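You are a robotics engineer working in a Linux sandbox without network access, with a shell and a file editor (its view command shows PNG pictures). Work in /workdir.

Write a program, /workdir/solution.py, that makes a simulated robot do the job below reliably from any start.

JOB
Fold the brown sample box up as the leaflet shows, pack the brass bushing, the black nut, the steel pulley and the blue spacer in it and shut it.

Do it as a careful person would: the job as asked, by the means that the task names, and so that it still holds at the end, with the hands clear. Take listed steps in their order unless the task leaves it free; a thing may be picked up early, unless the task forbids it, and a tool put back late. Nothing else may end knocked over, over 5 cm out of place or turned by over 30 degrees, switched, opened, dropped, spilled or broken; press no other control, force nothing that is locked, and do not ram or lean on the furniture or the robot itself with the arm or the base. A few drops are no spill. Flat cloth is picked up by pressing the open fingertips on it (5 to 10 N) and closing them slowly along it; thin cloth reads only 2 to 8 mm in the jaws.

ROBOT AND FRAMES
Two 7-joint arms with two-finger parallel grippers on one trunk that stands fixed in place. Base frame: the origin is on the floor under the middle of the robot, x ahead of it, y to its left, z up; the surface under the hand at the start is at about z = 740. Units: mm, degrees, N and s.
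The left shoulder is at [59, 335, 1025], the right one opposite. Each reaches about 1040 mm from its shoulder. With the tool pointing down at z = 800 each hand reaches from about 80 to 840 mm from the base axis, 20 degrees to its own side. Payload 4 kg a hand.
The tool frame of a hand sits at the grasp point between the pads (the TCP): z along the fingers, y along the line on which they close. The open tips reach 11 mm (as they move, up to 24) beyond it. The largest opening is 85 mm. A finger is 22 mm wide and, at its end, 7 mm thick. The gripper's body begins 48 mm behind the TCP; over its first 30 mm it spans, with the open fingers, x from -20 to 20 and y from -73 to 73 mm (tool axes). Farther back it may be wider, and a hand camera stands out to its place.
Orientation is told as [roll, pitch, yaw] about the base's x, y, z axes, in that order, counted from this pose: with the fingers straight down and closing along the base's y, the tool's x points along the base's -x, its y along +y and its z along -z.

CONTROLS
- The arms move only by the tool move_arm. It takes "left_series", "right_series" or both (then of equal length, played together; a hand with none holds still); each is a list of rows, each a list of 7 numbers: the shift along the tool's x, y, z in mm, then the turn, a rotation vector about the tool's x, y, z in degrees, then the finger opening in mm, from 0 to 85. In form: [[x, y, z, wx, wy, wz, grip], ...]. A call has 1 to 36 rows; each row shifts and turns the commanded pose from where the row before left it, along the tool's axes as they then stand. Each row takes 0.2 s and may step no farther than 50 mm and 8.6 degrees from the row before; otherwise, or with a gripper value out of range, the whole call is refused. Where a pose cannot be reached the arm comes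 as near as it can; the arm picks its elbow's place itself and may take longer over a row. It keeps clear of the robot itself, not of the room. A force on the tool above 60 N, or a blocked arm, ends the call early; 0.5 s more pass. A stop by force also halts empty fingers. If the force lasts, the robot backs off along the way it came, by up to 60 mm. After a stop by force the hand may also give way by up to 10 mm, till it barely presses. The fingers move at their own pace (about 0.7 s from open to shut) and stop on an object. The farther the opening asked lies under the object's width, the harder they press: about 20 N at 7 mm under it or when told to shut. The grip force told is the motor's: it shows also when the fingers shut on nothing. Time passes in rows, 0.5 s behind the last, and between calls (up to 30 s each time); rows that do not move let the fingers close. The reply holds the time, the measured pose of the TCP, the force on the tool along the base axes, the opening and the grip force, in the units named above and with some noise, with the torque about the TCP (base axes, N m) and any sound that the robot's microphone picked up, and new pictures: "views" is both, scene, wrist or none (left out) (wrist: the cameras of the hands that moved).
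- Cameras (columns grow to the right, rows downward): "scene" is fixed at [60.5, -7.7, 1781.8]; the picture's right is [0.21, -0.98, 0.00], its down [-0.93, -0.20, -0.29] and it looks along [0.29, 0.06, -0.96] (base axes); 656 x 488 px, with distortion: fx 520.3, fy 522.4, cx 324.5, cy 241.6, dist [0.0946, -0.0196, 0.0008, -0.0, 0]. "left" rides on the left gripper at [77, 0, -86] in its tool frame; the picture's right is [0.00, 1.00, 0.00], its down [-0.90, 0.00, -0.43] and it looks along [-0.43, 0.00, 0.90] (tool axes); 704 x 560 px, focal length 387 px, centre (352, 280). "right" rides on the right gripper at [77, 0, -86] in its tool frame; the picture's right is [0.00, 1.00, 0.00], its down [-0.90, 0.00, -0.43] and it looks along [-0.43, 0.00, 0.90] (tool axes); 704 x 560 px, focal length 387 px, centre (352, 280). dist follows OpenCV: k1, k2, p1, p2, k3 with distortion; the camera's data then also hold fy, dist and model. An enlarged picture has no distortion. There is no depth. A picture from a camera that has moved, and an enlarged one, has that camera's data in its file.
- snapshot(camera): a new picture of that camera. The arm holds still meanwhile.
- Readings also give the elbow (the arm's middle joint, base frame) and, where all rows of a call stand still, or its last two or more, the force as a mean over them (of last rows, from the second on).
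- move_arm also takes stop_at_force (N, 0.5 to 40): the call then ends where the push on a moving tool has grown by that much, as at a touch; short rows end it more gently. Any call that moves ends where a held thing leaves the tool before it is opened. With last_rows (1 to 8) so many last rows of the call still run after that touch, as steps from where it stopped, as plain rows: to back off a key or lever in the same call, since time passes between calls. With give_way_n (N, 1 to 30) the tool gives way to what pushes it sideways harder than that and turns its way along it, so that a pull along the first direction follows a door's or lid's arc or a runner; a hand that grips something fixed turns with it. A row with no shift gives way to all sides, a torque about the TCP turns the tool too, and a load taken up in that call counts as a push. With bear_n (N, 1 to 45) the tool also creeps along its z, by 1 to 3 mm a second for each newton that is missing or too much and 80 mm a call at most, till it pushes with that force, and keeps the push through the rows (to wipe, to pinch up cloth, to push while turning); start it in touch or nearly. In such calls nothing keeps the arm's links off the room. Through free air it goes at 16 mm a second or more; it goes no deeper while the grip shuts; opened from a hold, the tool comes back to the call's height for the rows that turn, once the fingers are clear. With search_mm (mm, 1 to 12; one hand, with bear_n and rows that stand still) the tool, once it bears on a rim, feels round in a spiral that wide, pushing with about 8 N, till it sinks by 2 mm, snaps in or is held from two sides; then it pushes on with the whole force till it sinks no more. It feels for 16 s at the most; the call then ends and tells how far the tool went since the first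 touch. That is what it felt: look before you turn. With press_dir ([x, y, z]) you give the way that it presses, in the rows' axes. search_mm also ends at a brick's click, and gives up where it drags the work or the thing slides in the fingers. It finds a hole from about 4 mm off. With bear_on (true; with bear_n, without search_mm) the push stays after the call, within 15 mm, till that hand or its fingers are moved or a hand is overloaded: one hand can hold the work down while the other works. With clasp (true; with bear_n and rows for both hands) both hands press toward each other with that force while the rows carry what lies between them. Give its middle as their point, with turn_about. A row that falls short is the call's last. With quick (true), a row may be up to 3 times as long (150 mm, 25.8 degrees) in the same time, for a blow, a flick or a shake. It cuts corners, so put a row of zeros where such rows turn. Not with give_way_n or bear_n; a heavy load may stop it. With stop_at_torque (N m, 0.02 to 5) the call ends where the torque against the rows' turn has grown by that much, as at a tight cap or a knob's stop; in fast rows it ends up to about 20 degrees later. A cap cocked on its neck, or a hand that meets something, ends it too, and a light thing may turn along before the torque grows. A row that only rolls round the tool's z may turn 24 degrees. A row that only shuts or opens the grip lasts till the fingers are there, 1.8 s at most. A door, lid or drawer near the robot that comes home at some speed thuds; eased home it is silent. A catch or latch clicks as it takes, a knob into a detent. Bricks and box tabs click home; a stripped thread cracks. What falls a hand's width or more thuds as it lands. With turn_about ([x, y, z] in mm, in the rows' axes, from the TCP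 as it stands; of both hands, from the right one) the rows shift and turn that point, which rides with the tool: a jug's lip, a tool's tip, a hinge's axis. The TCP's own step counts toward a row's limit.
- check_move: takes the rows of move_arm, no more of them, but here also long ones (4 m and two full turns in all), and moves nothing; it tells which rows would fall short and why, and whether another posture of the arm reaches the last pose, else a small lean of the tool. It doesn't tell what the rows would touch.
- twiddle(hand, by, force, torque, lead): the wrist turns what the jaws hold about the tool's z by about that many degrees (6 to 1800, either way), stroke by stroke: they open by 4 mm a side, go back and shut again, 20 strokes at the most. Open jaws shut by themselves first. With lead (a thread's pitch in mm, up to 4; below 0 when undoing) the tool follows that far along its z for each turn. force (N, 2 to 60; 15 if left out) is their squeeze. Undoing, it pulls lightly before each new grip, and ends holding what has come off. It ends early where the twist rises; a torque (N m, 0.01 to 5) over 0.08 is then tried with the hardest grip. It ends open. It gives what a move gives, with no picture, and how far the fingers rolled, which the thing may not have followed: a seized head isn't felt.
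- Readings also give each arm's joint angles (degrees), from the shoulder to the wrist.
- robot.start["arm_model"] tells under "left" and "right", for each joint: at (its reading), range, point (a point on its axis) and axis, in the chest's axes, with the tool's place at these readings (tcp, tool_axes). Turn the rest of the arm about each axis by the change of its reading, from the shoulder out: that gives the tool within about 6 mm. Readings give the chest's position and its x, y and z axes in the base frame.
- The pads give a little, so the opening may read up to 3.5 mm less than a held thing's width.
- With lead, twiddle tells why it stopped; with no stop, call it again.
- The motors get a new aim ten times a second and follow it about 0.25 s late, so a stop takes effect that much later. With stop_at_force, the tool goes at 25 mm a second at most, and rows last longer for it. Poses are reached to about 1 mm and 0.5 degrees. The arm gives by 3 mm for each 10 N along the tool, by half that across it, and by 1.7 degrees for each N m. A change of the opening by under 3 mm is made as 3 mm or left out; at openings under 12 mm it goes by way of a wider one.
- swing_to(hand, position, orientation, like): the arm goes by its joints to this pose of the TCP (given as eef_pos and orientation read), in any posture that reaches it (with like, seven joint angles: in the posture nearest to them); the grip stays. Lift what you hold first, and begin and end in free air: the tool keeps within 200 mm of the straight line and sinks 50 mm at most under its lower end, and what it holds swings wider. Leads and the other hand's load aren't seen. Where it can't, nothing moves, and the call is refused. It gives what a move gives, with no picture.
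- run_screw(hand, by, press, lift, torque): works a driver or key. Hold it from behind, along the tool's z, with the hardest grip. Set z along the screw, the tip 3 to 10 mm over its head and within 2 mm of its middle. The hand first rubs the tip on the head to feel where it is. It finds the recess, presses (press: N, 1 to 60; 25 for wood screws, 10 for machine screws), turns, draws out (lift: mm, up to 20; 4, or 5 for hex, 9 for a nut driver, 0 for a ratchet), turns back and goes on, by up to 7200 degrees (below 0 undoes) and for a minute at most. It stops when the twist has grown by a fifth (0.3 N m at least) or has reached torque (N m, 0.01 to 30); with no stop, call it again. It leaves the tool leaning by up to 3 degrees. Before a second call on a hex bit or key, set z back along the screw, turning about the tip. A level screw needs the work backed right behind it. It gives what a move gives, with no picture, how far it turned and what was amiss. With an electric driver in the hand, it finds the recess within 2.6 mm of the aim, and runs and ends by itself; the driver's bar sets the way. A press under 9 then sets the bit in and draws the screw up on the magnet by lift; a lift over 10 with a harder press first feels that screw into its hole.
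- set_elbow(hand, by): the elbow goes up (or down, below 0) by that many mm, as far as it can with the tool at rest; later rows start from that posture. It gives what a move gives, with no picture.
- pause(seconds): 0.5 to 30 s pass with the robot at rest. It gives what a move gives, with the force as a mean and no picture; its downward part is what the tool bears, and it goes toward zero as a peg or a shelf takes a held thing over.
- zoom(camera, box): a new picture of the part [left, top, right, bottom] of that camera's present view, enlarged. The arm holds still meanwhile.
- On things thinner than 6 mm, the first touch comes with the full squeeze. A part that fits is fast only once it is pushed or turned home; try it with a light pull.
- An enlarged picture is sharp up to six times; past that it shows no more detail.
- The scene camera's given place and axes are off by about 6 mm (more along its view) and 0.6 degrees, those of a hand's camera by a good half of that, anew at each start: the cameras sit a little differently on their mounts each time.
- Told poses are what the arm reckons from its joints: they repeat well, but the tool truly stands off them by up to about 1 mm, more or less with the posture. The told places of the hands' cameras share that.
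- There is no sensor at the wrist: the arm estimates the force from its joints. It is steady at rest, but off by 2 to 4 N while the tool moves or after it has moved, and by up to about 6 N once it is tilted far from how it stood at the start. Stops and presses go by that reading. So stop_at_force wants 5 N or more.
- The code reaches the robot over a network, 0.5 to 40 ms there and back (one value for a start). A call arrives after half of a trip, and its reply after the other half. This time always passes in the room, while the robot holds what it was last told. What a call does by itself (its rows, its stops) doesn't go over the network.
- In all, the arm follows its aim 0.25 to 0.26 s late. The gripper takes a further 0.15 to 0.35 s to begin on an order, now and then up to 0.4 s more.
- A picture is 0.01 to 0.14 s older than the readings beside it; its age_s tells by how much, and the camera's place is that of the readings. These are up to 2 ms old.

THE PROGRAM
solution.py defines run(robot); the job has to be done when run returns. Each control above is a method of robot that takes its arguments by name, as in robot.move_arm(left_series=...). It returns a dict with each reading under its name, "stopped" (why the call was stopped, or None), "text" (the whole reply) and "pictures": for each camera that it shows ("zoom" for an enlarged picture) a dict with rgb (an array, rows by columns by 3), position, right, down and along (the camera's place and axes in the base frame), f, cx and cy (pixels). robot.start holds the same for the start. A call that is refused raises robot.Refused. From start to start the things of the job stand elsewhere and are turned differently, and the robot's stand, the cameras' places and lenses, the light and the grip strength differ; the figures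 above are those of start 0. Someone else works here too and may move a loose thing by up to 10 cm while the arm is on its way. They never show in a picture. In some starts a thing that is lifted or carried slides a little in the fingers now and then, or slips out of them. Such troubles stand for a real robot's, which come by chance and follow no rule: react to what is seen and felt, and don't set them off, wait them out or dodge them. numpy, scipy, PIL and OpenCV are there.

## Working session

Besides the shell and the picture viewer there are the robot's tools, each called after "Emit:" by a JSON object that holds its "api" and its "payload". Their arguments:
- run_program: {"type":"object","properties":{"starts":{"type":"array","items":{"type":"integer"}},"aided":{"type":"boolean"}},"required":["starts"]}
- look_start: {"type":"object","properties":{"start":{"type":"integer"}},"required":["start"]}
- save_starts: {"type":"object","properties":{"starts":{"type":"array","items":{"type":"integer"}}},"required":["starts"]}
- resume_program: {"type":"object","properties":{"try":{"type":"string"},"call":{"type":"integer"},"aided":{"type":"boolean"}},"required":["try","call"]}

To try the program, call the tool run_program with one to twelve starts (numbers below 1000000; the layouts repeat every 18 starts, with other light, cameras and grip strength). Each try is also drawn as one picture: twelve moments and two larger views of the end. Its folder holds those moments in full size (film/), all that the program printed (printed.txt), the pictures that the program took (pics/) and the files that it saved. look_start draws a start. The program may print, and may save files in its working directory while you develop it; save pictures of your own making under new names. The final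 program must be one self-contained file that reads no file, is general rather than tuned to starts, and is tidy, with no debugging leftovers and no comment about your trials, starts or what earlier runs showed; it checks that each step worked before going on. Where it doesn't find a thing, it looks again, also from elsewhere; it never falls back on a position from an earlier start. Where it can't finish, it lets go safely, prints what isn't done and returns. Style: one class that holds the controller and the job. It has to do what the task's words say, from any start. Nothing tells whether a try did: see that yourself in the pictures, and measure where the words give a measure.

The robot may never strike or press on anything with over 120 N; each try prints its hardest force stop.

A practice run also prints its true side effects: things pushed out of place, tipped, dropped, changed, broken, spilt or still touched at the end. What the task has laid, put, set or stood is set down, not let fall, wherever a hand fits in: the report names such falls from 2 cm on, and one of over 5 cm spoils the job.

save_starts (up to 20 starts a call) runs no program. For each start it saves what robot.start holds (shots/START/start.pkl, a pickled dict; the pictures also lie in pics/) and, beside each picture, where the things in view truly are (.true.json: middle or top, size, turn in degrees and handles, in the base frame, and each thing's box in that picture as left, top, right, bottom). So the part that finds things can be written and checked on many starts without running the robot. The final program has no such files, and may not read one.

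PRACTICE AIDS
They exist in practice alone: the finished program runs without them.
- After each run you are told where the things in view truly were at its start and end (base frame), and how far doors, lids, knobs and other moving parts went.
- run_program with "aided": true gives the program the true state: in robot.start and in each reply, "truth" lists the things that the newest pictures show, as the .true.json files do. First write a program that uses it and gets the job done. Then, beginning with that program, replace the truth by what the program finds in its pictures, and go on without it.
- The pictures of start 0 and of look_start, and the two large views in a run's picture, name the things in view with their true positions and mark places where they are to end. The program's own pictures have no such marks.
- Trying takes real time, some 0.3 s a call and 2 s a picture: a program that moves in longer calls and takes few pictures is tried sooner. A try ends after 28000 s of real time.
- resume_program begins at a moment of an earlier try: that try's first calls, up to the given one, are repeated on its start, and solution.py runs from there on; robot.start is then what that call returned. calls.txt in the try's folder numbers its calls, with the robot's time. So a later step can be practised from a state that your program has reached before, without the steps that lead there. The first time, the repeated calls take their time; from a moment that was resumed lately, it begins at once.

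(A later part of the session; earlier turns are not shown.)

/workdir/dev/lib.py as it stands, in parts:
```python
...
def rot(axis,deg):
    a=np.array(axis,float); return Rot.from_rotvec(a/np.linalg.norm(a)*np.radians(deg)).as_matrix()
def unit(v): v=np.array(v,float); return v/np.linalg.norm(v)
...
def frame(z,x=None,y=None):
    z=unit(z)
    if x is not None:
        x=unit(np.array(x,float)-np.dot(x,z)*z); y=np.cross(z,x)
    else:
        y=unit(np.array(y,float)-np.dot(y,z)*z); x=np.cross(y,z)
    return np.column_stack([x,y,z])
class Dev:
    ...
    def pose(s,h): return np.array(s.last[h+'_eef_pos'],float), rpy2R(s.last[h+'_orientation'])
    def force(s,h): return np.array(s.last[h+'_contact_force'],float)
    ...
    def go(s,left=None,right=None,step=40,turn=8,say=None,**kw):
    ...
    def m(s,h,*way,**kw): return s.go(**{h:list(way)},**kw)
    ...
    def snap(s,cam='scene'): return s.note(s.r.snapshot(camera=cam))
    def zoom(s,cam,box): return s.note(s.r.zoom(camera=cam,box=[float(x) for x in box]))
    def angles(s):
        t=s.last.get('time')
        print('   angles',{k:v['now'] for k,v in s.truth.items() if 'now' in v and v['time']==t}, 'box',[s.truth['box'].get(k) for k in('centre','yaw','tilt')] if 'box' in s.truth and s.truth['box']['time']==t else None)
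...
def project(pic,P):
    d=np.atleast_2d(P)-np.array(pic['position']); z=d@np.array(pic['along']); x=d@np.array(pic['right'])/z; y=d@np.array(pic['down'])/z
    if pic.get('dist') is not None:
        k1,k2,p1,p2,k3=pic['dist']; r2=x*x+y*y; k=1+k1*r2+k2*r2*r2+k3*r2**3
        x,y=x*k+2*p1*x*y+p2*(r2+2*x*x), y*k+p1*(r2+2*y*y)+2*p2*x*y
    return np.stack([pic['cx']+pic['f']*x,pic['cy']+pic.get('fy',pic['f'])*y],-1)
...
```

```bash
cd /workdir; cat > solution.py <<'EOF'
import sys; sys.path.insert(0,'/workdir/dev')
from lib import *
def run(robot):
    d=Dev(robot)
    o,B=np.array([414,45,740.]),rot(Z,-178.4)
    P=lambda x,y,z:o+B@np.array([x,y,z],float)
    D=lambda x,y,z:B@np.array([x,y,z],float)
    T=np.array([0,0,24.2])
    def tip(p,R): return (p-R@T,R)
    def where(h): p,R=d.pose(h); return B.T@(p+R@T-o)
    RR=frame(-Z,x=D(1,0,0))
    for dep in (6,9):
        x=140-dep
        d.m('right',tip(P(145,20,8),RR),tip(P(145,20,0.8),RR),tip(P(x,20,0.8),RR),(None,),(None,),step=3,say=f'push {dep}'); print(where('right'))
        for z in (4,8,12,16,20):
            d.m('right',tip(P(x-47.6+np.sqrt(47.6**2-z*z),20,1+z),RR),step=2,say=f'lift{z}')
            d.angles()
        if d.truth['right side']['now']>5: break
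    print(d.force('left'),where('left'))
    pic=d.snap('left')['pictures']['left']
    u,v=project(pic,d.pose('right')[0]+RR@T)[0]
    d.zoom('left',[max(u-80,0),max(v-64,0),min(u+80,704),min(v+64,560)])
    d.zoom('right',[290,200,414,300])
EOF
```

```text
(no output)
```

Emit:
{"api": "resume_program", "payload": {"try": "005_start12", "call": 9, "aided": true}}

```text
start 12: the program ran to its end; ended at 40 s after 15 calls; force stops 0; side effects: sample box is still touched; picture: runs/007_start12/film.png
truly, at the start (base frame, mm): brown sample box middle [414.0, 45.0, 741.0], turned -178.0 degrees; brass bushing middle [615.0, 244.0, 750.0], turned 145.0 degrees; brown sample box inside top [414.0, 43.0, 743.0], turned -178.0 degrees; black nut middle [607.0, 132.0, 748.0], turned -98.0 degrees; steel pulley middle [294.0, -296.0, 749.0], turned -67.0 degrees; blue spacer middle [400.0, -359.0, 749.0], turned 98.0 degrees; brown sample box lid flap middle [422.0, -242.0, 741.0], turned to 0.0 degrees (shut 90.0, open 0.0); brown sample box left front ear middle [517.0, 150.0, 741.0], turned to -0.0 degrees (shut 90.0, open 0.0); brown sample box left lid wing middle [515.0, -152.0, 741.0], turned to 0.0 degrees (shut 90.0, open 0.0); brown sample box lid middle [419.0, -151.0, 741.0], turned to 0.0 degrees (shut 90.0, open 0.0); brown sample box inner wall middle [410.0, 200.0, 741.0], turned to 0.0 degrees (shut 90.0, open 0.0); brown sample box wall top middle [411.0, 173.0, 741.0], turned to -0.0 degrees (shut 90.0, open 0.0); brown sample box front wall middle [411.0, 146.0, 741.0], turned to -0.0 degrees (shut 90.0, open 0.0); brown sample box right lid wing middle [324.0, -157.0, 741.0], turned to 0.0 degrees (shut 90.0, open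 0.0); brown sample box left side middle [520.0, 48.0, 741.0], turned to -0.0 degrees (shut 90.0, open 0.0); brown sample box back wall middle [417.0, -56.0, 741.0], turned to -0.0 degrees (shut 90.0, open 0.0)
truly, at the end (base frame, mm): brown sample box middle [418.0, 44.0, 741.0], turned -178.0 degrees; brass bushing middle [615.0, 244.0, 750.0], turned 145.0 degrees; brown sample box inside top [418.0, 43.0, 743.0], turned -178.0 degrees; black nut middle [607.0, 132.0, 748.0], turned -98.0 degrees; steel pulley middle [294.0, -296.0, 749.0], turned -67.0 degrees; blue spacer middle [400.0, -359.0, 749.0], turned 98.0 degrees; brown sample box right side middle [312.0, 40.0, 741.0], turned to 0.0 degrees (shut 90.0, open 0.0); brown sample box front wall middle [414.0, 145.0, 741.0], turned to 0.0 degrees (shut 90.0, open 0.0); brown sample box right back ear middle [316.0, -60.0, 742.0], turned to 0.0 degrees (shut 90.0, open 0.0); brown sample box left side middle [523.0, 48.0, 741.0], turned to 0.0 degrees (shut 90.0, open 0.0); brown sample box wall top middle [413.0, 172.0, 742.0], turned to -0.0 degrees (shut 90.0, open 0.0); brown sample box left front ear middle [520.0, 150.0, 742.0], turned to 0.0 degrees (shut 90.0, open 0.0); brown sample box back wall middle [421.0, -56.0, 741.0], turned to 0.0 degrees (shut 90.0, open 0.0); brown sample box right front ear middle [309.0, 143.0, 742.0], turned to 0.0 degrees (shut 90.0, open 0.0); brown sample box inner wall middle [412.0, 199.0, 742.0], turned to -0.0 degrees (shut 90.0, open 0.0); brown sample box left back ear middle [527.0, -52.0, 742.0], turned to 0.0 degrees (shut 90.0, open 0.0)
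truly, parts that move: brown sample box lid flap turns from 90 (shut) to 0 (open) degrees: 0 at the start, 0 to 0 on the way, 0 at the end; brown sample box left front ear turns from 90 (shut) to 0 (open) degrees: -0 at the start, -0 to -0 on the way, 0 at the end; brown sample box left lid wing turns from 90 (shut) to 0 (open) degrees: 0 at the start, 0 to 0 on the way, 0 at the end; brown sample box lid turns from 90 (shut) to 0 (open) degrees: 0 at the start, 0 to 0 on the way, 0 at the end; brown sample box inner wall turns from 90 (shut) to 0 (open) degrees: 0 at the start, 0 to 0 on the way, -0 at the end; brown sample box wall top turns from 90 (shut) to 0 (open) degrees: -0 at the start, -0 to -0 on the way, -0 at the end; brown sample box front wall turns from 90 (shut) to 0 (open) degrees: -0 at the start, -0 to -0 on the way, 0 at the end; brown sample box right lid wing turns from 90 (shut) to 0 (open) degrees: 0 at the start, 0 to 0 on the way, 0 at the end
[24.5] push 6 right p=[276.3  20.4 764.7] err=[-4.3 -0.9 -0.3] F=[-9.1 -1.2  2.5] w=0.0 
[138.5  20.7   0.5]
[25.6] lift4 right p=[276.8  20.1 767.9] err=[-4.  -1.2 -1.3] F=[-7.7 -0.2 -1.4] w=0.0 
    {'right side': 3.9} [([416.0, 44.0, 741.0], -178.0, 0)]
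[26.7] lift8 right p=[277.4  20.  771.6] err=[-3.9 -1.3 -1.6] F=[-7.3 -0.9 -0.7] w=0.0 
    {'right side': 8.1} [([416.0, 44.0, 741.0], -178.0, 0)]
[27.8] lift12 right p=[282.9  20.3 776.9] err=[ 0.8 -1.  -0.3] F=[-0.2  0.9  0.8] w=0.0 
    {} [([416.0, 44.0, 741.0], -178.0, 0)]
[29.0] lift16 right p=[283.5  21.  781.2] err=[ 0.1 -0.3 -0. ] F=[ 0.2 -0.4  0.6] w=0.0 
    {} [([416.0, 44.0, 741.0], -178.0, 0)]
[30.1] lift20 right p=[285.1  21.2 785.3] err=[ 0.1 -0.2  0.1] F=[-0.1  0.5 -0.4] w=0.0 
    {} [([416.0, 44.0, 741.0], -178.0, 0)]
[34.0] push 9 right p=[277.9  20.4 764.9] err=[-5.7 -1.  -0.1] F=[-10.5  -2.    3.3] w=0.0 
[137.   20.8   0.7]
[35.1] lift4 right p=[278.2  20.2 767.5] err=[-5.6 -1.2 -1.7] F=[-7.8 -0.8  1.8] w=0.0 
    {'right side': 3.4} [([417.0, 44.0, 741.0], -178.0, 0)]
[36.2] lift8 right p=[279.   20.2 770.4] err=[-5.3 -1.2 -2.8] F=[-8.9 -1.6 -0.9] w=0.0 
    {'right side': 6.9} [([417.0, 44.0, 741.0], -178.0, 0)]
[37.4] lift12 right p=[280.1  20.2 774.8] err=[-5.  -1.2 -2.4] F=[-8.1 -1.2 -0.5] w=0.0 
    {'right side': 12.3} [([418.0, 44.0, 741.0], -178.0, 0)]
[38.5] lift16 right p=[287.1  21.3 780.3] err=[ 0.7 -0.1 -0.9] F=[-0.3  0.4  0.5] w=0.0 
    {} [([418.0, 44.0, 741.0], -178.0, 0)]
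[39.6] lift20 right p=[288.9  21.2 784.5] err=[ 0.9 -0.3 -0.7] F=[0.  0.  0.1] w=0.0 
    {} [([418.0, 44.0, 741.0], -178.0, 0)]
[ 1.   3.6 21.4] [-17.7  -8.3   3.5]
```

```bash
cd /workdir; cat > dev/cat.py <<'EOF'
import sys,glob,cv2,numpy as np
run=glob.glob(f'/workdir/runs/{sys.argv[1]}_*')[0]
fs=sorted(f for f in glob.glob(run+'/pics/*.png') if '/000_' not in f)
a=int(sys.argv[2]) if len(sys.argv)>2 else 0; b=int(sys.argv[3]) if len(sys.argv)>3 else len(fs)
w=int(sys.argv[4]) if len(sys.argv)>4 else 600
print(len(fs)); fs=fs[a:b]; print([f.split('/')[-1][:-4] for f in fs])
ims=[cv2.resize(cv2.imread(f),(w,int(w*.78)),interpolation=cv2.INTER_AREA) for f in fs]
for i,f in zip(ims,fs): cv2.putText(i,f.split('/')[-1][:-4],(4,16),0,0.5,(0,255,255),1)
n=min(1800//w,len(ims))
while len(ims)%n: ims.append(ims[0]*0)
cv2.imwrite('/workdir/pics/a.png',np.vstack([np.hstack(ims[k:k+n]) for k in range(0,len(ims),n)]))
EOF
python3 dev/cat.py 007
```

```text
3
['029_left', '030_zoom', '031_zoom']
```

View /workdir/pics/a.png

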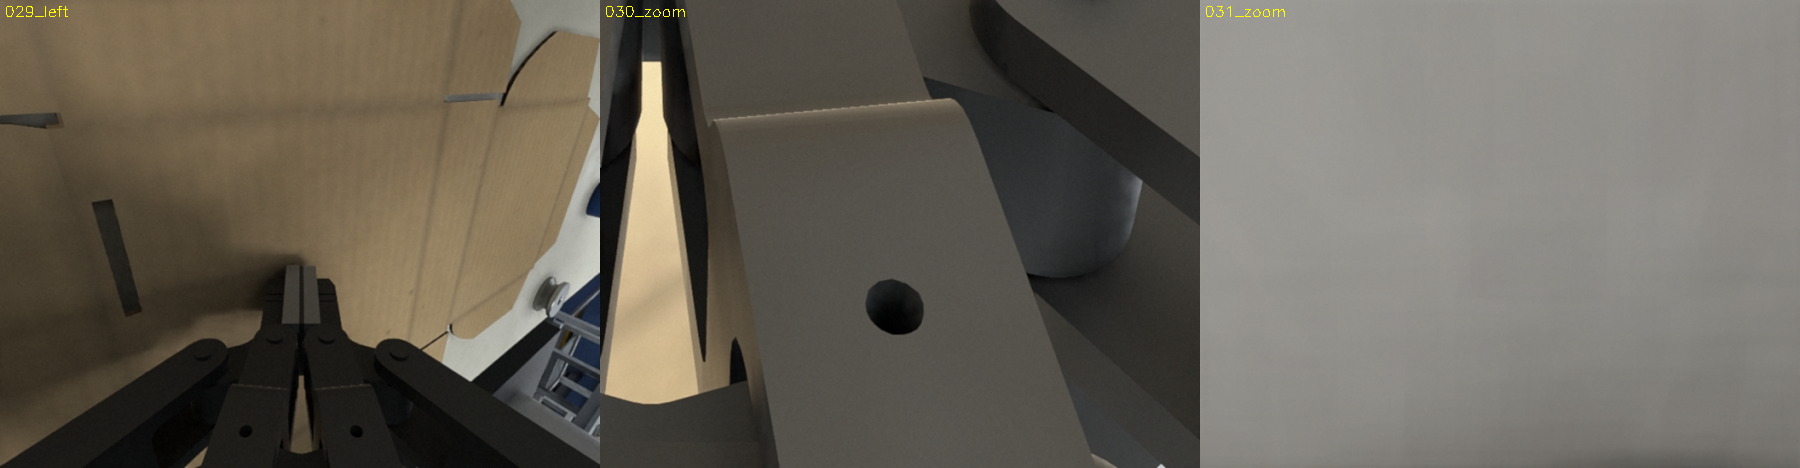

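```bash
cd /workdir; cat > solution.py <<'EOF'
import sys; sys.path.insert(0,'/workdir/dev')
from lib import *
def run(robot):
    d=Dev(robot)
    o,B=np.array([414,45,740.]),rot(Z,-178.4)
    P=lambda x,y,z:o+B@np.array([x,y,z],float)
    D=lambda x,y,z:B@np.array([x,y,z],float)
    T=np.array([-11,0,24.2])
    def tip(p,R): return (p-R@T,R)
    def where(h): p,R=d.pose(h); return B.T@(p+R@T-o)
    RR=frame(-Z,x=D(1,0,0))
    Rf=lambda phi: rot(D(0,1,0),-phi)@RR
    def arc(th,r,drop=1.5):
        t=np.radians(th); return P(81.6+r*np.cos(t)+drop*np.sin(t),30,1.5+r*np.sin(t)-drop*np.cos(t))
    d.m('right',tip(P(135,30,8),Rf(4)),tip(P(135,30,0.2),Rf(4)),tip(arc(0,43),Rf(4)),step=3,say='push'); print(where('right'))
    for th in (8,16,24,32):
        d.m('right',tip(arc(th-4,43),Rf(th)),tip(arc(th,43),Rf(th+4)),step=4,say=f'lift{th}')
        d.angles()
    d.m('right',tip(arc(32,56),Rf(36)),step=4,say='off'); d.angles()
    d.m('right',(None,),(None,),(None,),(None,),(None,)); d.angles()
    print(d.force('left'),where('left'))
    d.snap('scene')
EOF
```

```text
(no output)
```

Emit:
{"api": "resume_program", "payload": {"try": "005_start12", "call": 9, "aided": true}}

```text
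start 12: the program ran to its end; ended at 31 s after 8 calls; force stops 0; side effects: sample box is still touched; picture: runs/008_start12/film.png
truly, at the start (base frame, mm): brown sample box middle [414.0, 45.0, 741.0], turned -178.0 degrees; brass bushing middle [615.0, 244.0, 750.0], turned 145.0 degrees; brown sample box inside top [414.0, 43.0, 743.0], turned -178.0 degrees; black nut middle [607.0, 132.0, 748.0], turned -98.0 degrees; steel pulley middle [294.0, -296.0, 749.0], turned -67.0 degrees; blue spacer middle [400.0, -359.0, 749.0], turned 98.0 degrees; brown sample box lid flap middle [422.0, -242.0, 741.0], turned to 0.0 degrees (shut 90.0, open 0.0); brown sample box left front ear middle [517.0, 150.0, 741.0], turned to -0.0 degrees (shut 90.0, open 0.0); brown sample box left lid wing middle [515.0, -152.0, 741.0], turned to 0.0 degrees (shut 90.0, open 0.0); brown sample box lid middle [419.0, -151.0, 741.0], turned to 0.0 degrees (shut 90.0, open 0.0); brown sample box inner wall middle [410.0, 200.0, 741.0], turned to 0.0 degrees (shut 90.0, open 0.0); brown sample box wall top middle [411.0, 173.0, 741.0], turned to -0.0 degrees (shut 90.0, open 0.0); brown sample box front wall middle [411.0, 146.0, 741.0], turned to -0.0 degrees (shut 90.0, open 0.0); brown sample box right lid wing middle [324.0, -157.0, 741.0], turned to 0.0 degrees (shut 90.0, open 0.0); brown sample box left side middle [520.0, 48.0, 741.0], turned to -0.0 degrees (shut 90.0, open 0.0); brown sample box back wall middle [417.0, -56.0, 741.0], turned to -0.0 degrees (shut 90.0, open 0.0)
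truly, at the end (base frame, mm): brown sample box middle [415.0, 44.0, 741.0], turned -178.0 degrees; brass bushing middle [615.0, 244.0, 750.0], turned 145.0 degrees; brown sample box inside top [415.0, 43.0, 743.0], turned -178.0 degrees; black nut middle [607.0, 132.0, 748.0], turned -98.0 degrees; steel pulley middle [294.0, -296.0, 749.0], turned -67.0 degrees; blue spacer middle [400.0, -359.0, 749.0], turned 98.0 degrees; brown sample box right side middle [310.0, 41.0, 742.0], turned to 0.6 degrees (shut 90.0, open 0.0); brown sample box front wall middle [412.0, 145.0, 741.0], turned to 0.0 degrees (shut 90.0, open 0.0); brown sample box right back ear middle [313.0, -59.0, 742.0], turned to 0.0 degrees (shut 90.0, open 0.0); brown sample box left side middle [521.0, 48.0, 741.0], turned to 0.0 degrees (shut 90.0, open 0.0); brown sample box wall top middle [411.0, 173.0, 742.0], turned to -0.0 degrees (shut 90.0, open 0.0); brown sample box left front ear middle [518.0, 150.0, 742.0], turned to 0.0 degrees (shut 90.0, open 0.0); brown sample box back wall middle [418.0, -56.0, 741.0], turned to 0.0 degrees (shut 90.0, open 0.0); brown sample box inner wall middle [411.0, 199.0, 742.0], turned to -0.0 degrees (shut 90.0, open 0.0); brown sample box right front ear middle [307.0, 144.0, 742.0], turned to 0.0 degrees (shut 90.0, open 0.0); brown sample box left back ear middle [524.0, -52.0, 742.0], turned to 0.0 degrees (shut 90.0, open 0.0)
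truly, parts that move: brown sample box lid flap turns from 90 (shut) to 0 (open) degrees: 0 at the start, 0 to 0 on the way, 0 at the end; brown sample box left front ear turns from 90 (shut) to 0 (open) degrees: -0 at the start, -0 to -0 on the way, 0 at the end; brown sample box left lid wing turns from 90 (shut) to 0 (open) degrees: 0 at the start, 0 to 0 on the way, 0 at the end; brown sample box lid turns from 90 (shut) to 0 (open) degrees: 0 at the start, 0 to 0 on the way, 0 at the end; brown sample box inner wall turns from 90 (shut) to 0 (open) degrees: 0 at the start, 0 to 0 on the way, -0 at the end; brown sample box wall top turns from 90 (shut) to 0 (open) degrees: -0 at the start, -0 to -0 on the way, -0 at the end; brown sample box front wall turns from 90 (shut) to 0 (open) degrees: -0 at the start, -0 to -0 on the way, 0 at the end; brown sample box right lid wing turns from 90 (shut) to 0 (open) degrees: 0 at the start, 0 to 0 on the way, 0 at the end
[24.5] push right p=[276.6  10.6 765.3] err=[-4.4 -0.7  0.4] F=[-7.3 -0.8  1.7] w=0.0 
[129.   30.5   0.4]
[25.4] lift8 right p=[284.8  11.1 771.6] err=[ 0.  -0.3 -0.4] F=[ 0.9  0.2 -0.5] w=0.0 
    {'right side': 0.6} [([415.0, 44.0, 741.0], -178.0, 0)]
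[26.3] lift16 right p=[289.8  11.2 778.5] err=[ 0.3 -0.3  0.1] F=[ 0.4 -1.2  1.2] w=0.0 
    {'right side': 0.6} [([415.0, 44.0, 741.0], -178.0, 0)]
[27.2] lift24 right p=[294.8  11.4 784.7] err=[-0.2 -0.3  0.5] F=[ 1.  -0.5 -0.3] w=0.0 
    {'right side': 0.6} [([415.0, 44.0, 741.0], -178.0, 0)]
[28.3] lift32 right p=[300.6  11.3 789.6] err=[-0.7 -0.5  0.5] F=[ 2.3 -1.4  1.3] w=0.0 
    {'right side': 0.6} [([415.0, 44.0, 741.0], -178.0, 0)]
[29.6] off right p=[290.8  11.3 796.1] err=[ 0.5 -0.2  0.2] F=[ 2.2 -0.6  0.4] w=0.0 
    {'right side': 0.6} [([415.0, 44.0, 741.0], -178.0, 0)]
    {'right side': 0.6} [([415.0, 44.0, 741.0], -178.0, 0)]
[-1.3  2.2 20.2] [-4.2 -8.5  3.5]
```

```bash
cd /workdir; cat >> dev/lib.py <<'EOF'
def ext(w): return 11+np.sqrt(57.5**2-(37-(85-w)/2)**2)-44
EOF
cat > solution.py <<'EOF'
import sys; sys.path.insert(0,'/workdir/dev')
from lib import *
def run(robot):
    d=Dev(robot)
    o,B=np.array([414,45,740.]),rot(Z,-178.4)
    P=lambda x,y,z:o+B@np.array([x,y,z],float)
    D=lambda x,y,z:B@np.array([x,y,z],float)
    W=70
    T=np.array([0,-W/2,ext(W)])
    def tip(p,R): return (p-R@T,R)
    def where(h): p,R=d.pose(h); return B.T@(p+R@T-o)
    RR=frame(-Z,y=D(-1,0,0)); print(RR)
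    Rf=lambda phi: rot(D(0,1,0),phi)@RR
    def arc(th,r,drop=1.5):
        t=np.radians(th); return P(81.6+r*np.cos(t)+drop*np.sin(t),45,1.5+r*np.sin(t)-drop*np.cos(t))
    d.m('right',(d.cmd['right'][0]+[-20,-20,60],),)
    d.m('right',(*tip(P(137,45,40),Rf(5)),W),tip(P(137,45,5),Rf(5)),say='pre',views='wrist'); print(d.last['right_joint angles'],d.last['right_elbow'])
    d.m('right',tip(P(137,45,-5),Rf(5)),stop_at_force=5,step=2,say='touch'); z0=where('right')[2]; print(where('right'))
    o[2]+=z0-0.6
    d.m('right',tip(P(135,45,0.8),Rf(5)),tip(P(125,45,0.8),Rf(5)),step=3,say='push'); print(where('right'))
    for th in (5,10,16,24,32):
        d.m('right',tip(arc(th,43,0.8),Rf(5)),step=2,say=f'lift{th}')
        d.angles()
    d.m('right',tip(arc(32,56),Rf(5)),step=4,say='off'); d.angles()
    d.m('right',(None,),(None,),(None,),(None,),(None,)); d.angles()
    print(d.force('left'),where('left'))
    d.snap('right')
EOF
```

```text
(no output)
```

Emit:
{"api": "resume_program", "payload": {"try": "005_start12", "call": 9, "aided": true}}

```text
start 12: the program ran to its end; ended at 37 s after 12 calls; force stops 0; side effects: sample box is still touched; picture: runs/009_start12/film.png
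truly, at the start (base frame, mm): brown sample box middle [414.0, 45.0, 741.0], turned -178.0 degrees; brass bushing middle [615.0, 244.0, 750.0], turned 145.0 degrees; brown sample box inside top [414.0, 43.0, 743.0], turned -178.0 degrees; black nut middle [607.0, 132.0, 748.0], turned -98.0 degrees; steel pulley middle [294.0, -296.0, 749.0], turned -67.0 degrees; blue spacer middle [400.0, -359.0, 749.0], turned 98.0 degrees; brown sample box lid flap middle [422.0, -242.0, 741.0], turned to 0.0 degrees (shut 90.0, open 0.0); brown sample box left front ear middle [517.0, 150.0, 741.0], turned to -0.0 degrees (shut 90.0, open 0.0); brown sample box left lid wing middle [515.0, -152.0, 741.0], turned to 0.0 degrees (shut 90.0, open 0.0); brown sample box lid middle [419.0, -151.0, 741.0], turned to 0.0 degrees (shut 90.0, open 0.0); brown sample box inner wall middle [410.0, 200.0, 741.0], turned to 0.0 degrees (shut 90.0, open 0.0); brown sample box wall top middle [411.0, 173.0, 741.0], turned to -0.0 degrees (shut 90.0, open 0.0); brown sample box front wall middle [411.0, 146.0, 741.0], turned to -0.0 degrees (shut 90.0, open 0.0); brown sample box right lid wing middle [324.0, -157.0, 741.0], turned to 0.0 degrees (shut 90.0, open 0.0); brown sample box left side middle [520.0, 48.0, 741.0], turned to -0.0 degrees (shut 90.0, open 0.0); brown sample box back wall middle [417.0, -56.0, 741.0], turned to -0.0 degrees (shut 90.0, open 0.0)
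truly, at the end (base frame, mm): brown sample box middle [415.0, 44.0, 741.0], turned -178.0 degrees; brass bushing middle [615.0, 244.0, 750.0], turned 145.0 degrees; brown sample box inside top [415.0, 43.0, 743.0], turned -178.0 degrees; black nut middle [607.0, 132.0, 748.0], turned -98.0 degrees; steel pulley middle [294.0, -296.0, 749.0], turned -67.0 degrees; blue spacer middle [400.0, -359.0, 749.0], turned 98.0 degrees; brown sample box right side middle [309.0, 41.0, 741.0], turned to 0.0 degrees (shut 90.0, open 0.0); brown sample box right back ear middle [312.0, -59.0, 741.0], turned to 0.0 degrees (shut 90.0, open 0.0); brown sample box front wall middle [412.0, 145.0, 741.0], turned to 0.0 degrees (shut 90.0, open 0.0); brown sample box left side middle [520.0, 47.0, 741.0], turned to 0.0 degrees (shut 90.0, open 0.0); brown sample box wall top middle [411.0, 172.0, 742.0], turned to -0.0 degrees (shut 90.0, open 0.0); brown sample box back wall middle [418.0, -57.0, 741.0], turned to 0.0 degrees (shut 90.0, open 0.0); brown sample box left front ear middle [517.0, 150.0, 742.0], turned to 0.0 degrees (shut 90.0, open 0.0); brown sample box inner wall middle [410.0, 199.0, 742.0], turned to -0.0 degrees (shut 90.0, open 0.0); brown sample box right front ear middle [306.0, 143.0, 742.0], turned to 0.0 degrees (shut 90.0, open 0.0); brown sample box left back ear middle [523.0, -53.0, 741.0], turned to 0.0 degrees (shut 90.0, open 0.0)
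truly, parts that move: brown sample box lid flap turns from 90 (shut) to 0 (open) degrees: 0 at the start, 0 to 0 on the way, 0 at the end; brown sample box left front ear turns from 90 (shut) to 0 (open) degrees: -0 at the start, -0 to -0 on the way, 0 at the end; brown sample box left lid wing turns from 90 (shut) to 0 (open) degrees: 0 at the start, 0 to 0 on the way, 0 at the end; brown sample box lid turns from 90 (shut) to 0 (open) degrees: 0 at the start, 0 to 0 on the way, 0 at the end; brown sample box inner wall turns from 90 (shut) to 0 (open) degrees: 0 at the start, 0 to 0 on the way, -0 at the end; brown sample box wall top turns from 90 (shut) to 0 (open) degrees: -0 at the start, -0 to -0 on the way, -0 at the end; brown sample box front wall turns from 90 (shut) to 0 (open) degrees: -0 at the start, -0 to -0 on the way, 0 at the end; brown sample box right lid wing turns from 90 (shut) to 0 (open) degrees: 0 at the start, 0 to 0 on the way, -0 at the end
[[-0.  1. -0.]
 [ 1.  0. -0.]
 [ 0.  0. -1.]]
[25.6] pre right p=[311.6  -3.  764.3] err=[-0.1 -0.1 -0. ] F=[0.3 1.3 1. ] w=69.9 
[33.8, 43.1, -31.4, 115.4, 50.5, 33.5, -10.3] [301.0, -177.1, 1334.0]
[27.1] touch right p=[311.6  -2.7 760.6] err=[-0.1  0.2  6.3] F=[-0.1  0.6  1.5] w=69.9 stopped in row 5 (right hand): the force on the tool changed by as muc
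[137.1  44.9   1.1]
[28.6] push right p=[321.1  -2.9 760.4] err=[-2.6 -0.4 -0.3] F=[-5.5  1.2  1.1] w=71.1 
[127.6  45.1   0.5]
[29.6] lift5 right p=[321.7  -3.2 762.8] err=[-2.5 -0.7 -1.5] F=[-5.4  0.5  0. ] w=71.1 
    {'right side': 3.0} [([415.0, 44.0, 741.0], -178.0, 0)]
[30.5] lift10 right p=[322.1  -3.4 766.4] err=[-2.5 -0.9 -1.7] F=[-5.9  0.4 -1.8] w=70.8 
    {'right side': 7.3} [([415.0, 44.0, 741.0], -178.0, 0)]
[31.6] lift16 right p=[325.6  -2.8 772.3] err=[ 0.  -0.3 -0.2] F=[0.1 1.1 1.3] w=69.9 
    {} [([415.0, 44.0, 741.0], -178.0, 0)]
[33.0] lift24 right p=[327.7  -2.9 777.9] err=[ 0.2 -0.5 -0.2] F=[-0.6  0.4  0.5] w=69.9 
    {} [([415.0, 44.0, 741.0], -178.0, 0)]
[34.3] lift32 right p=[330.1  -2.6 784.2] err=[-0.1 -0.2  0.7] F=[-0.2 -0.3  1.2] w=69.9 
    {} [([415.0, 44.0, 741.0], -178.0, 0)]
[35.6] off right p=[319.3  -3.4 789.9] err=[ 0.5 -0.7  0.1] F=[-0.1  1.5  0.1] w=69.9 
    {} [([415.0, 44.0, 741.0], -178.0, 0)]
    {} [([415.0, 44.0, 741.0], -178.0, 0)]
[-1.3  2.4 20.5] [-14.8 -41.6 -11. ]
```

```bash
cd /workdir; cat > solution.py <<'EOF'
import sys; sys.path.insert(0,'/workdir/dev')
from lib import *
def run(robot):
    d=Dev(robot)
    o,B=np.array([414,45,740.5]),rot(Z,-178.4)
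    P=lambda x,y,z:o+B@np.array([x,y,z],float)
    D=lambda x,y,z:B@np.array([x,y,z],float)
    W=70
    T=np.array([0,-W/2,ext(W)])
    def tip(p,R): return (p-R@T,R)
    def where(h): p,R=d.pose(h); return B.T@(p+R@T-o)
    RR=frame(-Z,y=D(-1,0,0))
    Rf=lambda phi: rot(D(0,1,0),phi)@RR
    def arc(th,r,drop=1.5):
        t=np.radians(th); return P(81.6+r*np.cos(t)+drop*np.sin(t),45,1.5+r*np.sin(t)-drop*np.cos(t))
    d.grip['right']=W
    d.m('left',(None,),(None,),(None,),(None,),bear_n=40,bear_on=True,press_dir=list(d.cmd['left'][1].T@-Z),say='bear')
    d.m('right',tip(P(135,45,0.6),Rf(5)),tip(P(119,45,0.6),Rf(5)),step=3,say='push'); print(where('right'))
    for th in (4,8,11,14,17,20,23,26,30,35):
        d.m('right',tip(arc(th,37.4,0.9),Rf(5)),step=2)
        print(th,where('right'),d.force('right'),d.force('left'),d.truth['right side']['now'])
    d.m('right',tip(arc(35,56),Rf(5)),step=4,say='off'); d.angles()
EOF
cat runs/009_start12/calls.txt | tail -14 | head -6
```

```text
8 19.2 s move_arm
9 21.5 s move_arm
10 22.5 s move_arm
11 25.6 s move_arm
12 27.1 s move_arm
13 28.6 s move_arm
```

Emit:
{"api": "resume_program", "payload": {"try": "009_start12", "call": 11, "aided": true}}

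```text
start 12: the program ran to its end; ended at 39 s after 13 calls; force stops 0; side effects: sample box is still touched; picture: runs/010_start12/film.png
truly, at the start (base frame, mm): brown sample box middle [414.0, 45.0, 741.0], turned -178.0 degrees; brass bushing middle [615.0, 244.0, 750.0], turned 145.0 degrees; brown sample box inside top [414.0, 43.0, 743.0], turned -178.0 degrees; black nut middle [607.0, 132.0, 748.0], turned -98.0 degrees; steel pulley middle [294.0, -296.0, 749.0], turned -67.0 degrees; blue spacer middle [400.0, -359.0, 749.0], turned 98.0 degrees; brown sample box lid flap middle [422.0, -242.0, 741.0], turned to 0.0 degrees (shut 90.0, open 0.0); brown sample box left front ear middle [517.0, 150.0, 741.0], turned to -0.0 degrees (shut 90.0, open 0.0); brown sample box left lid wing middle [515.0, -152.0, 741.0], turned to 0.0 degrees (shut 90.0, open 0.0); brown sample box lid middle [419.0, -151.0, 741.0], turned to 0.0 degrees (shut 90.0, open 0.0); brown sample box inner wall middle [410.0, 200.0, 741.0], turned to 0.0 degrees (shut 90.0, open 0.0); brown sample box wall top middle [411.0, 173.0, 741.0], turned to -0.0 degrees (shut 90.0, open 0.0); brown sample box front wall middle [411.0, 146.0, 741.0], turned to -0.0 degrees (shut 90.0, open 0.0); brown sample box right lid wing middle [324.0, -157.0, 741.0], turned to 0.0 degrees (shut 90.0, open 0.0); brown sample box left side middle [520.0, 48.0, 741.0], turned to -0.0 degrees (shut 90.0, open 0.0); brown sample box back wall middle [417.0, -56.0, 741.0], turned to -0.0 degrees (shut 90.0, open 0.0)
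truly, at the end (base frame, mm): brown sample box middle [414.0, 44.0, 741.0], turned -178.0 degrees; brass bushing middle [615.0, 244.0, 750.0], turned 145.0 degrees; brown sample box inside top [414.0, 43.0, 743.0], turned -178.0 degrees; black nut middle [607.0, 132.0, 748.0], turned -98.0 degrees; steel pulley middle [294.0, -296.0, 749.0], turned -67.0 degrees; blue spacer middle [400.0, -359.0, 749.0], turned 98.0 degrees; brown sample box right side middle [309.0, 42.0, 741.0], turned to 0.0 degrees (shut 90.0, open 0.0); brown sample box right back ear middle [312.0, -59.0, 742.0], turned to 0.1 degrees (shut 90.0, open 0.0); brown sample box front wall middle [412.0, 145.0, 741.0], turned to 0.0 degrees (shut 90.0, open 0.0); brown sample box left side middle [520.0, 47.0, 741.0], turned to 0.1 degrees (shut 90.0, open 0.0); brown sample box wall top middle [411.0, 173.0, 742.0], turned to -0.0 degrees (shut 90.0, open 0.0); brown sample box back wall middle [417.0, -56.0, 741.0], turned to 0.1 degrees (shut 90.0, open 0.0); brown sample box left front ear middle [517.0, 150.0, 742.0], turned to 0.0 degrees (shut 90.0, open 0.0); brown sample box inner wall middle [410.0, 199.0, 742.0], turned to -0.0 degrees (shut 90.0, open 0.0); brown sample box right front ear middle [306.0, 144.0, 742.0], turned to 0.0 degrees (shut 90.0, open 0.0); brown sample box left back ear middle [522.0, -53.0, 741.0], turned to 0.1 degrees (shut 90.0, open 0.0)
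truly, parts that move: brown sample box lid flap turns from 90 (shut) to 0 (open) degrees: 0 at the start, 0 to 0 on the way, 0 at the end; brown sample box left front ear turns from 90 (shut) to 0 (open) degrees: -0 at the start, -0 to -0 on the way, 0 at the end; brown sample box left lid wing turns from 90 (shut) to 0 (open) degrees: 0 at the start, 0 to 0 on the way, 0 at the end; brown sample box lid turns from 90 (shut) to 0 (open) degrees: 0 at the start, 0 to 0 on the way, 0 at the end; brown sample box inner wall turns from 90 (shut) to 0 (open) degrees: 0 at the start, 0 to 0 on the way, -0 at the end; brown sample box wall top turns from 90 (shut) to 0 (open) degrees: -0 at the start, -0 to -0 on the way, -0 at the end; brown sample box front wall turns from 90 (shut) to 0 (open) degrees: -0 at the start, -0 to -0 on the way, 0 at the end; brown sample box right lid wing turns from 90 (shut) to 0 (open) degrees: 0 at the start, 0 to 0 on the way, -0 at the end
[26.9] bear left p=[427.5  68.4 763.4] err=[ 0.   0.1 -0.1] F=[-3.7  7.5 41.6] w=0.0 
[29.1] push right p=[329.2  -2.  762.7] err=[-0.5  0.4  2.3] F=[-1.5 -0.4  4.3] w=71.1 
[119.6  44.4   3. ]
4 [118.8  44.8   4. ] [ 0.6 -1.1 -0.1] [-3.6  7.3 41.7] 0.0
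8 [118.3  45.    7.1] [ 1.1 -0.2  1.4] [-3.5  7.3 41.7] 0.0
11 [118.3  44.5   8.5] [0.4 1.2 2.4] [-3.6  7.3 41.5] 0.0
14 [117.4  44.9  10.7] [-0.9  0.1  1.4] [-3.5  7.3 41.8] 0.0
17 [117.5  44.5  12.6] [-0.3  0.1  1.7] [-3.6  7.2 41.4] 0.0
20 [116.7  44.3  14.6] [-0.8  0.8  1.1] [-3.4  7.2 41.7] 0.0
23 [116.1  45.2  16.1] [-0.4  0.7  0.9] [-3.4  7.1 41.6] 0.0
26 [115.2  45.   17.6] [-0.6 -0.4  2. ] [-3.6  7.3 41.6] 0.0
30 [114.1  44.4  20.5] [ 0.4  0.6 -0.3] [-3.5  7.  41.5] 0.0
35 [112.4  44.4  23.2] [-0.3  0.9  0.2] [-3.5  7.  41.5] 0.0
[38.8] off right p=[320.5  -2.6 793.2] err=[0.1 0.  1. ] F=[0.3 0.8 0.2] w=69.9 
    {} [([414.0, 44.0, 741.0], -178.0, 0)]
```

```bash
cd /workdir; cat > solution.py <<'EOF'
import sys; sys.path.insert(0,'/workdir/dev')
from lib import *
def run(robot):
    d=Dev(robot)
    T=np.array([0,0,24.2])
    def tip(p,R): return (p-R@T,R)
    def where(h): p,R=d.pose(h); return p+R@T
    c=np.array([480,-450,740.]) 
    c=np.array([520,-330,740.]) 
    d.go(left=[(None,None,85)],right=[(None,None,0)])
    R=frame(-Z,x=Y)
    for ax,a in ((X,0),(X,15),(X,30),(X,45),(Y,-15),(Y,-30),(Y,-45),(Y,0)):
        Ra=rot(ax,a)@R
        d.m('right',tip(c+[0,0,25],Ra),tip(c+[0,0,12],Ra))
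        d.m('right',tip(c+[0,0,-5],Ra),stop_at_force=5,step=2)
        z=where('right')[2]-740
        d.m('right',(None,),(None,),(None,),(None,),(None,),bear_n=8,press_dir=list(Ra.T@-Z))
        print(ax,a,round(z,1),where('right')-c,d.force('right'))
        d.m('right',tip(c+[0,0,25],Ra))
    d.m('right',(*tip(c+[0,100,100],R),60))
    tgt=c+[0,100,130]
    for dirn in ([0,-1,-.15],[-.7,-.7,-.15]):
        v=unit(dirn); Rc=frame(v,x=Z); Rc=Rc@rot(Y,25.5)
        p=tgt-v*260-Rc@np.array([77,0,-86])
        try: d.sw('left',p,Rc,300)
        except Exception as e: print(e); continue
        pic=d.snap('left')['pictures']['left']
        u,v=project(pic,tgt)[0]
        d.zoom('left',[u-140,v-150,u+140,v+75])
        d.m('right',(None,None,0)); d.zoom('left',[u-70,v-50,u+70,v+62]);  d.m('right',(None,None,60))
EOF
```

```text
(no output)
```

Emit:
{"api": "run_program", "payload": {"starts": [12]}}

```text
start 12: the program ran to its end; ended at 49 s after 36 calls; force stops 0; side effects: none; picture: runs/011_start12/film.png
truly, at the start (base frame, mm): brown sample box middle [414.0, 45.0, 741.0], turned -178.0 degrees; brass bushing middle [615.0, 244.0, 750.0], turned 145.0 degrees; brown sample box inside top [414.0, 43.0, 743.0], turned -178.0 degrees; black nut middle [607.0, 132.0, 748.0], turned -98.0 degrees; steel pulley middle [294.0, -296.0, 749.0], turned -67.0 degrees; blue spacer middle [400.0, -359.0, 749.0], turned 98.0 degrees; brown sample box lid flap middle [422.0, -242.0, 741.0], turned to 0.0 degrees (shut 90.0, open 0.0); brown sample box left front ear middle [517.0, 150.0, 741.0], turned to -0.0 degrees (shut 90.0, open 0.0); brown sample box left lid wing middle [515.0, -152.0, 741.0], turned to 0.0 degrees (shut 90.0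, open 0.0); brown sample box lid middle [419.0, -151.0, 741.0], turned to 0.0 degrees (shut 90.0, open 0.0); brown sample box inner wall middle [410.0, 200.0, 741.0], turned to 0.0 degrees (shut 90.0, open 0.0); brown sample box wall top middle [411.0, 173.0, 741.0], turned to -0.0 degrees (shut 90.0, open 0.0); brown sample box front wall middle [411.0, 146.0, 741.0], turned to -0.0 degrees (shut 90.0, open 0.0); brown sample box right lid wing middle [324.0, -157.0, 741.0], turned to 0.0 degrees (shut 90.0, open 0.0); brown sample box left side middle [520.0, 48.0, 741.0], turned to -0.0 degrees (shut 90.0, open 0.0); brown sample box back wall middle [417.0, -56.0, 741.0], turned to -0.0 degrees (shut 90.0, open 0.0)
truly, at the end (base frame, mm): brown sample box middle [414.0, 45.0, 741.0], turned -178.0 degrees; brass bushing middle [615.0, 244.0, 750.0], turned 145.0 degrees; brown sample box inside top [414.0, 43.0, 743.0], turned -178.0 degrees; black nut middle [607.0, 132.0, 748.0], turned -98.0 degrees; steel pulley middle [294.0, -296.0, 749.0], turned -67.0 degrees; blue spacer middle [400.0, -359.0, 749.0], turned 98.0 degrees; brown sample box left lid wing middle [515.0, -152.0, 741.0], turned to 0.0 degrees (shut 90.0, open 0.0); brown sample box lid flap middle [422.0, -242.0, 741.0], turned to 0.0 degrees (shut 90.0, open 0.0); brown sample box lid middle [419.0, -151.0, 741.0], turned to 0.0 degrees (shut 90.0, open 0.0); brown sample box left back ear middle [522.0, -53.0, 741.0], turned to 0.0 degrees (shut 90.0, open 0.0); brown sample box back wall middle [417.0, -56.0, 741.0], turned to -0.0 degrees (shut 90.0, open 0.0); brown sample box right lid wing middle [324.0, -157.0, 741.0], turned to 0.0 degrees (shut 90.0, open 0.0); brown sample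 box right back ear middle [311.0, -58.0, 741.0], turned to 0.0 degrees (shut 90.0, open 0.0); brown sample box left side middle [520.0, 48.0, 741.0], turned to -0.0 degrees (shut 90.0, open 0.0); brown sample box left front ear middle [517.0, 150.0, 741.0], turned to -0.0 degrees (shut 90.0, open 0.0); brown sample box inner wall middle [410.0, 200.0, 741.0], turned to 0.0 degrees (shut 90.0, open 0.0)
truly, parts that move: brown sample box lid flap turns from 90 (shut) to 0 (open) degrees: 0 at the start, 0 to 0 on the way, 0 at the end; brown sample box left front ear turns from 90 (shut) to 0 (open) degrees: -0 at the start, -0 to -0 on the way, -0 at the end; brown sample box left lid wing turns from 90 (shut) to 0 (open) degrees: 0 at the start, 0 to 0 on the way, 0 at the end; brown sample box lid turns from 90 (shut) to 0 (open) degrees: 0 at the start, 0 to 0 on the way, 0 at the end; brown sample box inner wall turns from 90 (shut) to 0 (open) degrees: 0 at the start, 0 to 0 on the way, 0 at the end; brown sample box wall top turns from 90 (shut) to 0 (open) degrees: -0 at the start, -0 to -0 on the way, -0 at the end; brown sample box front wall turns from 90 (shut) to 0 (open) degrees: -0 at the start, -0 to -0 on the way, -0 at the end; brown sample box right lid wing turns from 90 (shut) to 0 (open) degrees: 0 at the start, 0 to 0 on the way, 0 at the end
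[7.1] None right p=[ 519.8 -330.2  764.6] err=[-0.2 -0.2  5.4] F=[-0.6 -0.1  1. ] w=0.0 stopped in row 8 (right hand): the force on the tool changed by as muc
[1. 0. 0.] 0 0.4 [-0.2 -0.2  0.4] [-2.2 -0.5  6.8]
[11.9] None right p=[ 519.7 -336.1  766.8] err=[-0.3  0.2  8.4] F=[0.4 0.6 3.2] w=0.0 stopped in row 5 (right hand): the force on the tool changed by as muc
[1. 0. 0.] 15 3.4 [-0.4  0.2  3.3] [-1.   0.3  7.4]
[16.7] None right p=[ 520.7 -342.6  766.6] err=[ 0.7 -0.5 10.6] F=[0.6 2.6 3.8] w=0.0 stopped in row 4 (right hand): the force on the tool changed by as muc
[1. 0. 0.] 30 5.7 [ 0.7 -0.4  5.7] [-1.   2.6  9.6]
[21.3] None right p=[ 519.6 -347.1  765.1] err=[-0.4  0.  13. ] F=[-0.6  4.   5.9] w=0.0 stopped in row 4 (right hand): the force on the tool changed by as muc
[1. 0. 0.] 45 7.9 [-0.4  0.1  7.8] [-0.8  4.2  7.9]
[27.8] None right p=[ 513.4 -329.9  765. ] err=[-0.3  0.1  6.6] F=[-0.7  2.4  0.3] w=0.0 stopped in row 8 (right hand): the force on the tool changed by as muc
[0. 1. 0.] -15 1.6 [-0.2  0.1  1.5] [-2.7  2.1  7.5]
[33.6] None right p=[ 508.1 -329.7  763.6] err=[0.2 0.3 7.6] F=[-1.6  1.7  2.5] w=0.0 stopped in row 7 (right hand): the force on the tool changed by as muc
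[0. 1. 0.] -30 2.6 [0.5 0.3 2.6] [-2.8  1.4  6.6]
[37.1] None right p=[ 504.3 -330.   781.5] err=[ 1.4  0.  12.4] F=[-2.5  2.9  1.8] w=0.0  right hand out of reach, approached as far as the arm can: row 2 (row 2: joint 4 at its end (1 is at the shoulder); short by 3.0 mm and 5.0 degrees)
[39.4] None right p=[ 503.2 -330.5  765.5] err=[ 0.3 -0.5 13.4] F=[-2.   2.2  2.3] w=0.0 
[40.9] None right p=[ 503.1 -330.4  762.3] err=[ 0.2 -0.4 10.2] F=[-2.8  0.5  9.5] w=0.0 
[0. 1. 0.] -45 6.9 [-1.3 -0.5  3.8] [-2.8  0.5  9.5]
[42.0] None right p=[ 503.2 -330.7  764.4] err=[  0.3  -0.7 -17.7] F=[-1.8  1.8  1.2] w=0.0  right hand out of reach, approached as far as the arm can: row 1 (row 1: joint 4 at its end (1 is at the shoulder); short by 14.0 mm and 4.0 degrees)
[44.5] None right p=[ 520.1 -331.2  764.7] err=[  0.1  -1.2 -11.5] F=[-3.5 -0.7 16.3] w=0.0 
[45.6] None right p=[ 519.9 -331.2  764.9] err=[-0.1 -1.2  5.7] F=[-1.1  0.4  2.9] w=0.0 stopped in row 3 (right hand): the force on the tool changed by as muc
[0. 1. 0.] 0 0.8 [-1.7 -1.1  0.7] [-1.1 -0.7  7.1]
it found no way there; nothing moved
it found no way there; nothing moved
```

```bash
cd /workdir; cat > solution.py <<'EOF'
import sys; sys.path.insert(0,'/workdir/dev')
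from lib import *
def run(robot):
    d=Dev(robot)
    o,B=np.array([414.3,44.6,740.3]),rot(Z,-178.4)
    P=lambda x,y,z:o+B@np.array([x,y,z],float)
    D=lambda x,y,z:B@np.array([x,y,z],float)
    T=np.array([0,0,24.2]); E=np.array([-11,0,24.2])
    def tip(p,R,T=T): return (p-R@T,R)
    def where(h,T=T): p,R=d.pose(h); return B.T@(p+R@T-o)
    RL=d.cmd['left'][1]; RR=frame(-Z,x=D(1,0,0))
    d.m('right',tip(P(137,20,3),RR,E))
    d.m('left',tip(P(-15,-10,20),RL),tip(P(-105,0,20),RL),tip(P(-105,0,8),RL))
    d.m('left',tip(P(-105,0,0),RL),stop_at_force=6,step=3)
    d.m('left',(None,),(None,),(None,),(None,),bear_n=30,bear_on=True,press_dir=list(RL.T@-Z),say='bear')
    def arc(th,r,drop=1.3):
        t=np.radians(th); return P(-81.6+r*np.cos(t)+drop*np.sin(t),20,1.5+r*np.sin(t)-drop*np.cos(t))
    r=210.9-4.5
    d.m('right',tip(P(135,20,0),RR,E),tip(arc(0,r,1.5),RR,E),step=3,say='push')
    for th in (3,8,15,22,30,38,46,38,30,22,15,8):
        cur=getattr(d,'th',0); d.th=th
        d.m('right',*[tip(arc(t,r-0.02*t),RR,E) for t in np.linspace(cur,th,4)[1:]],step=10)
        print(th,where('right',E),d.force('right'),end=''); d.angles()
    d.snap('scene')
EOF
```

```text
(no output)
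```

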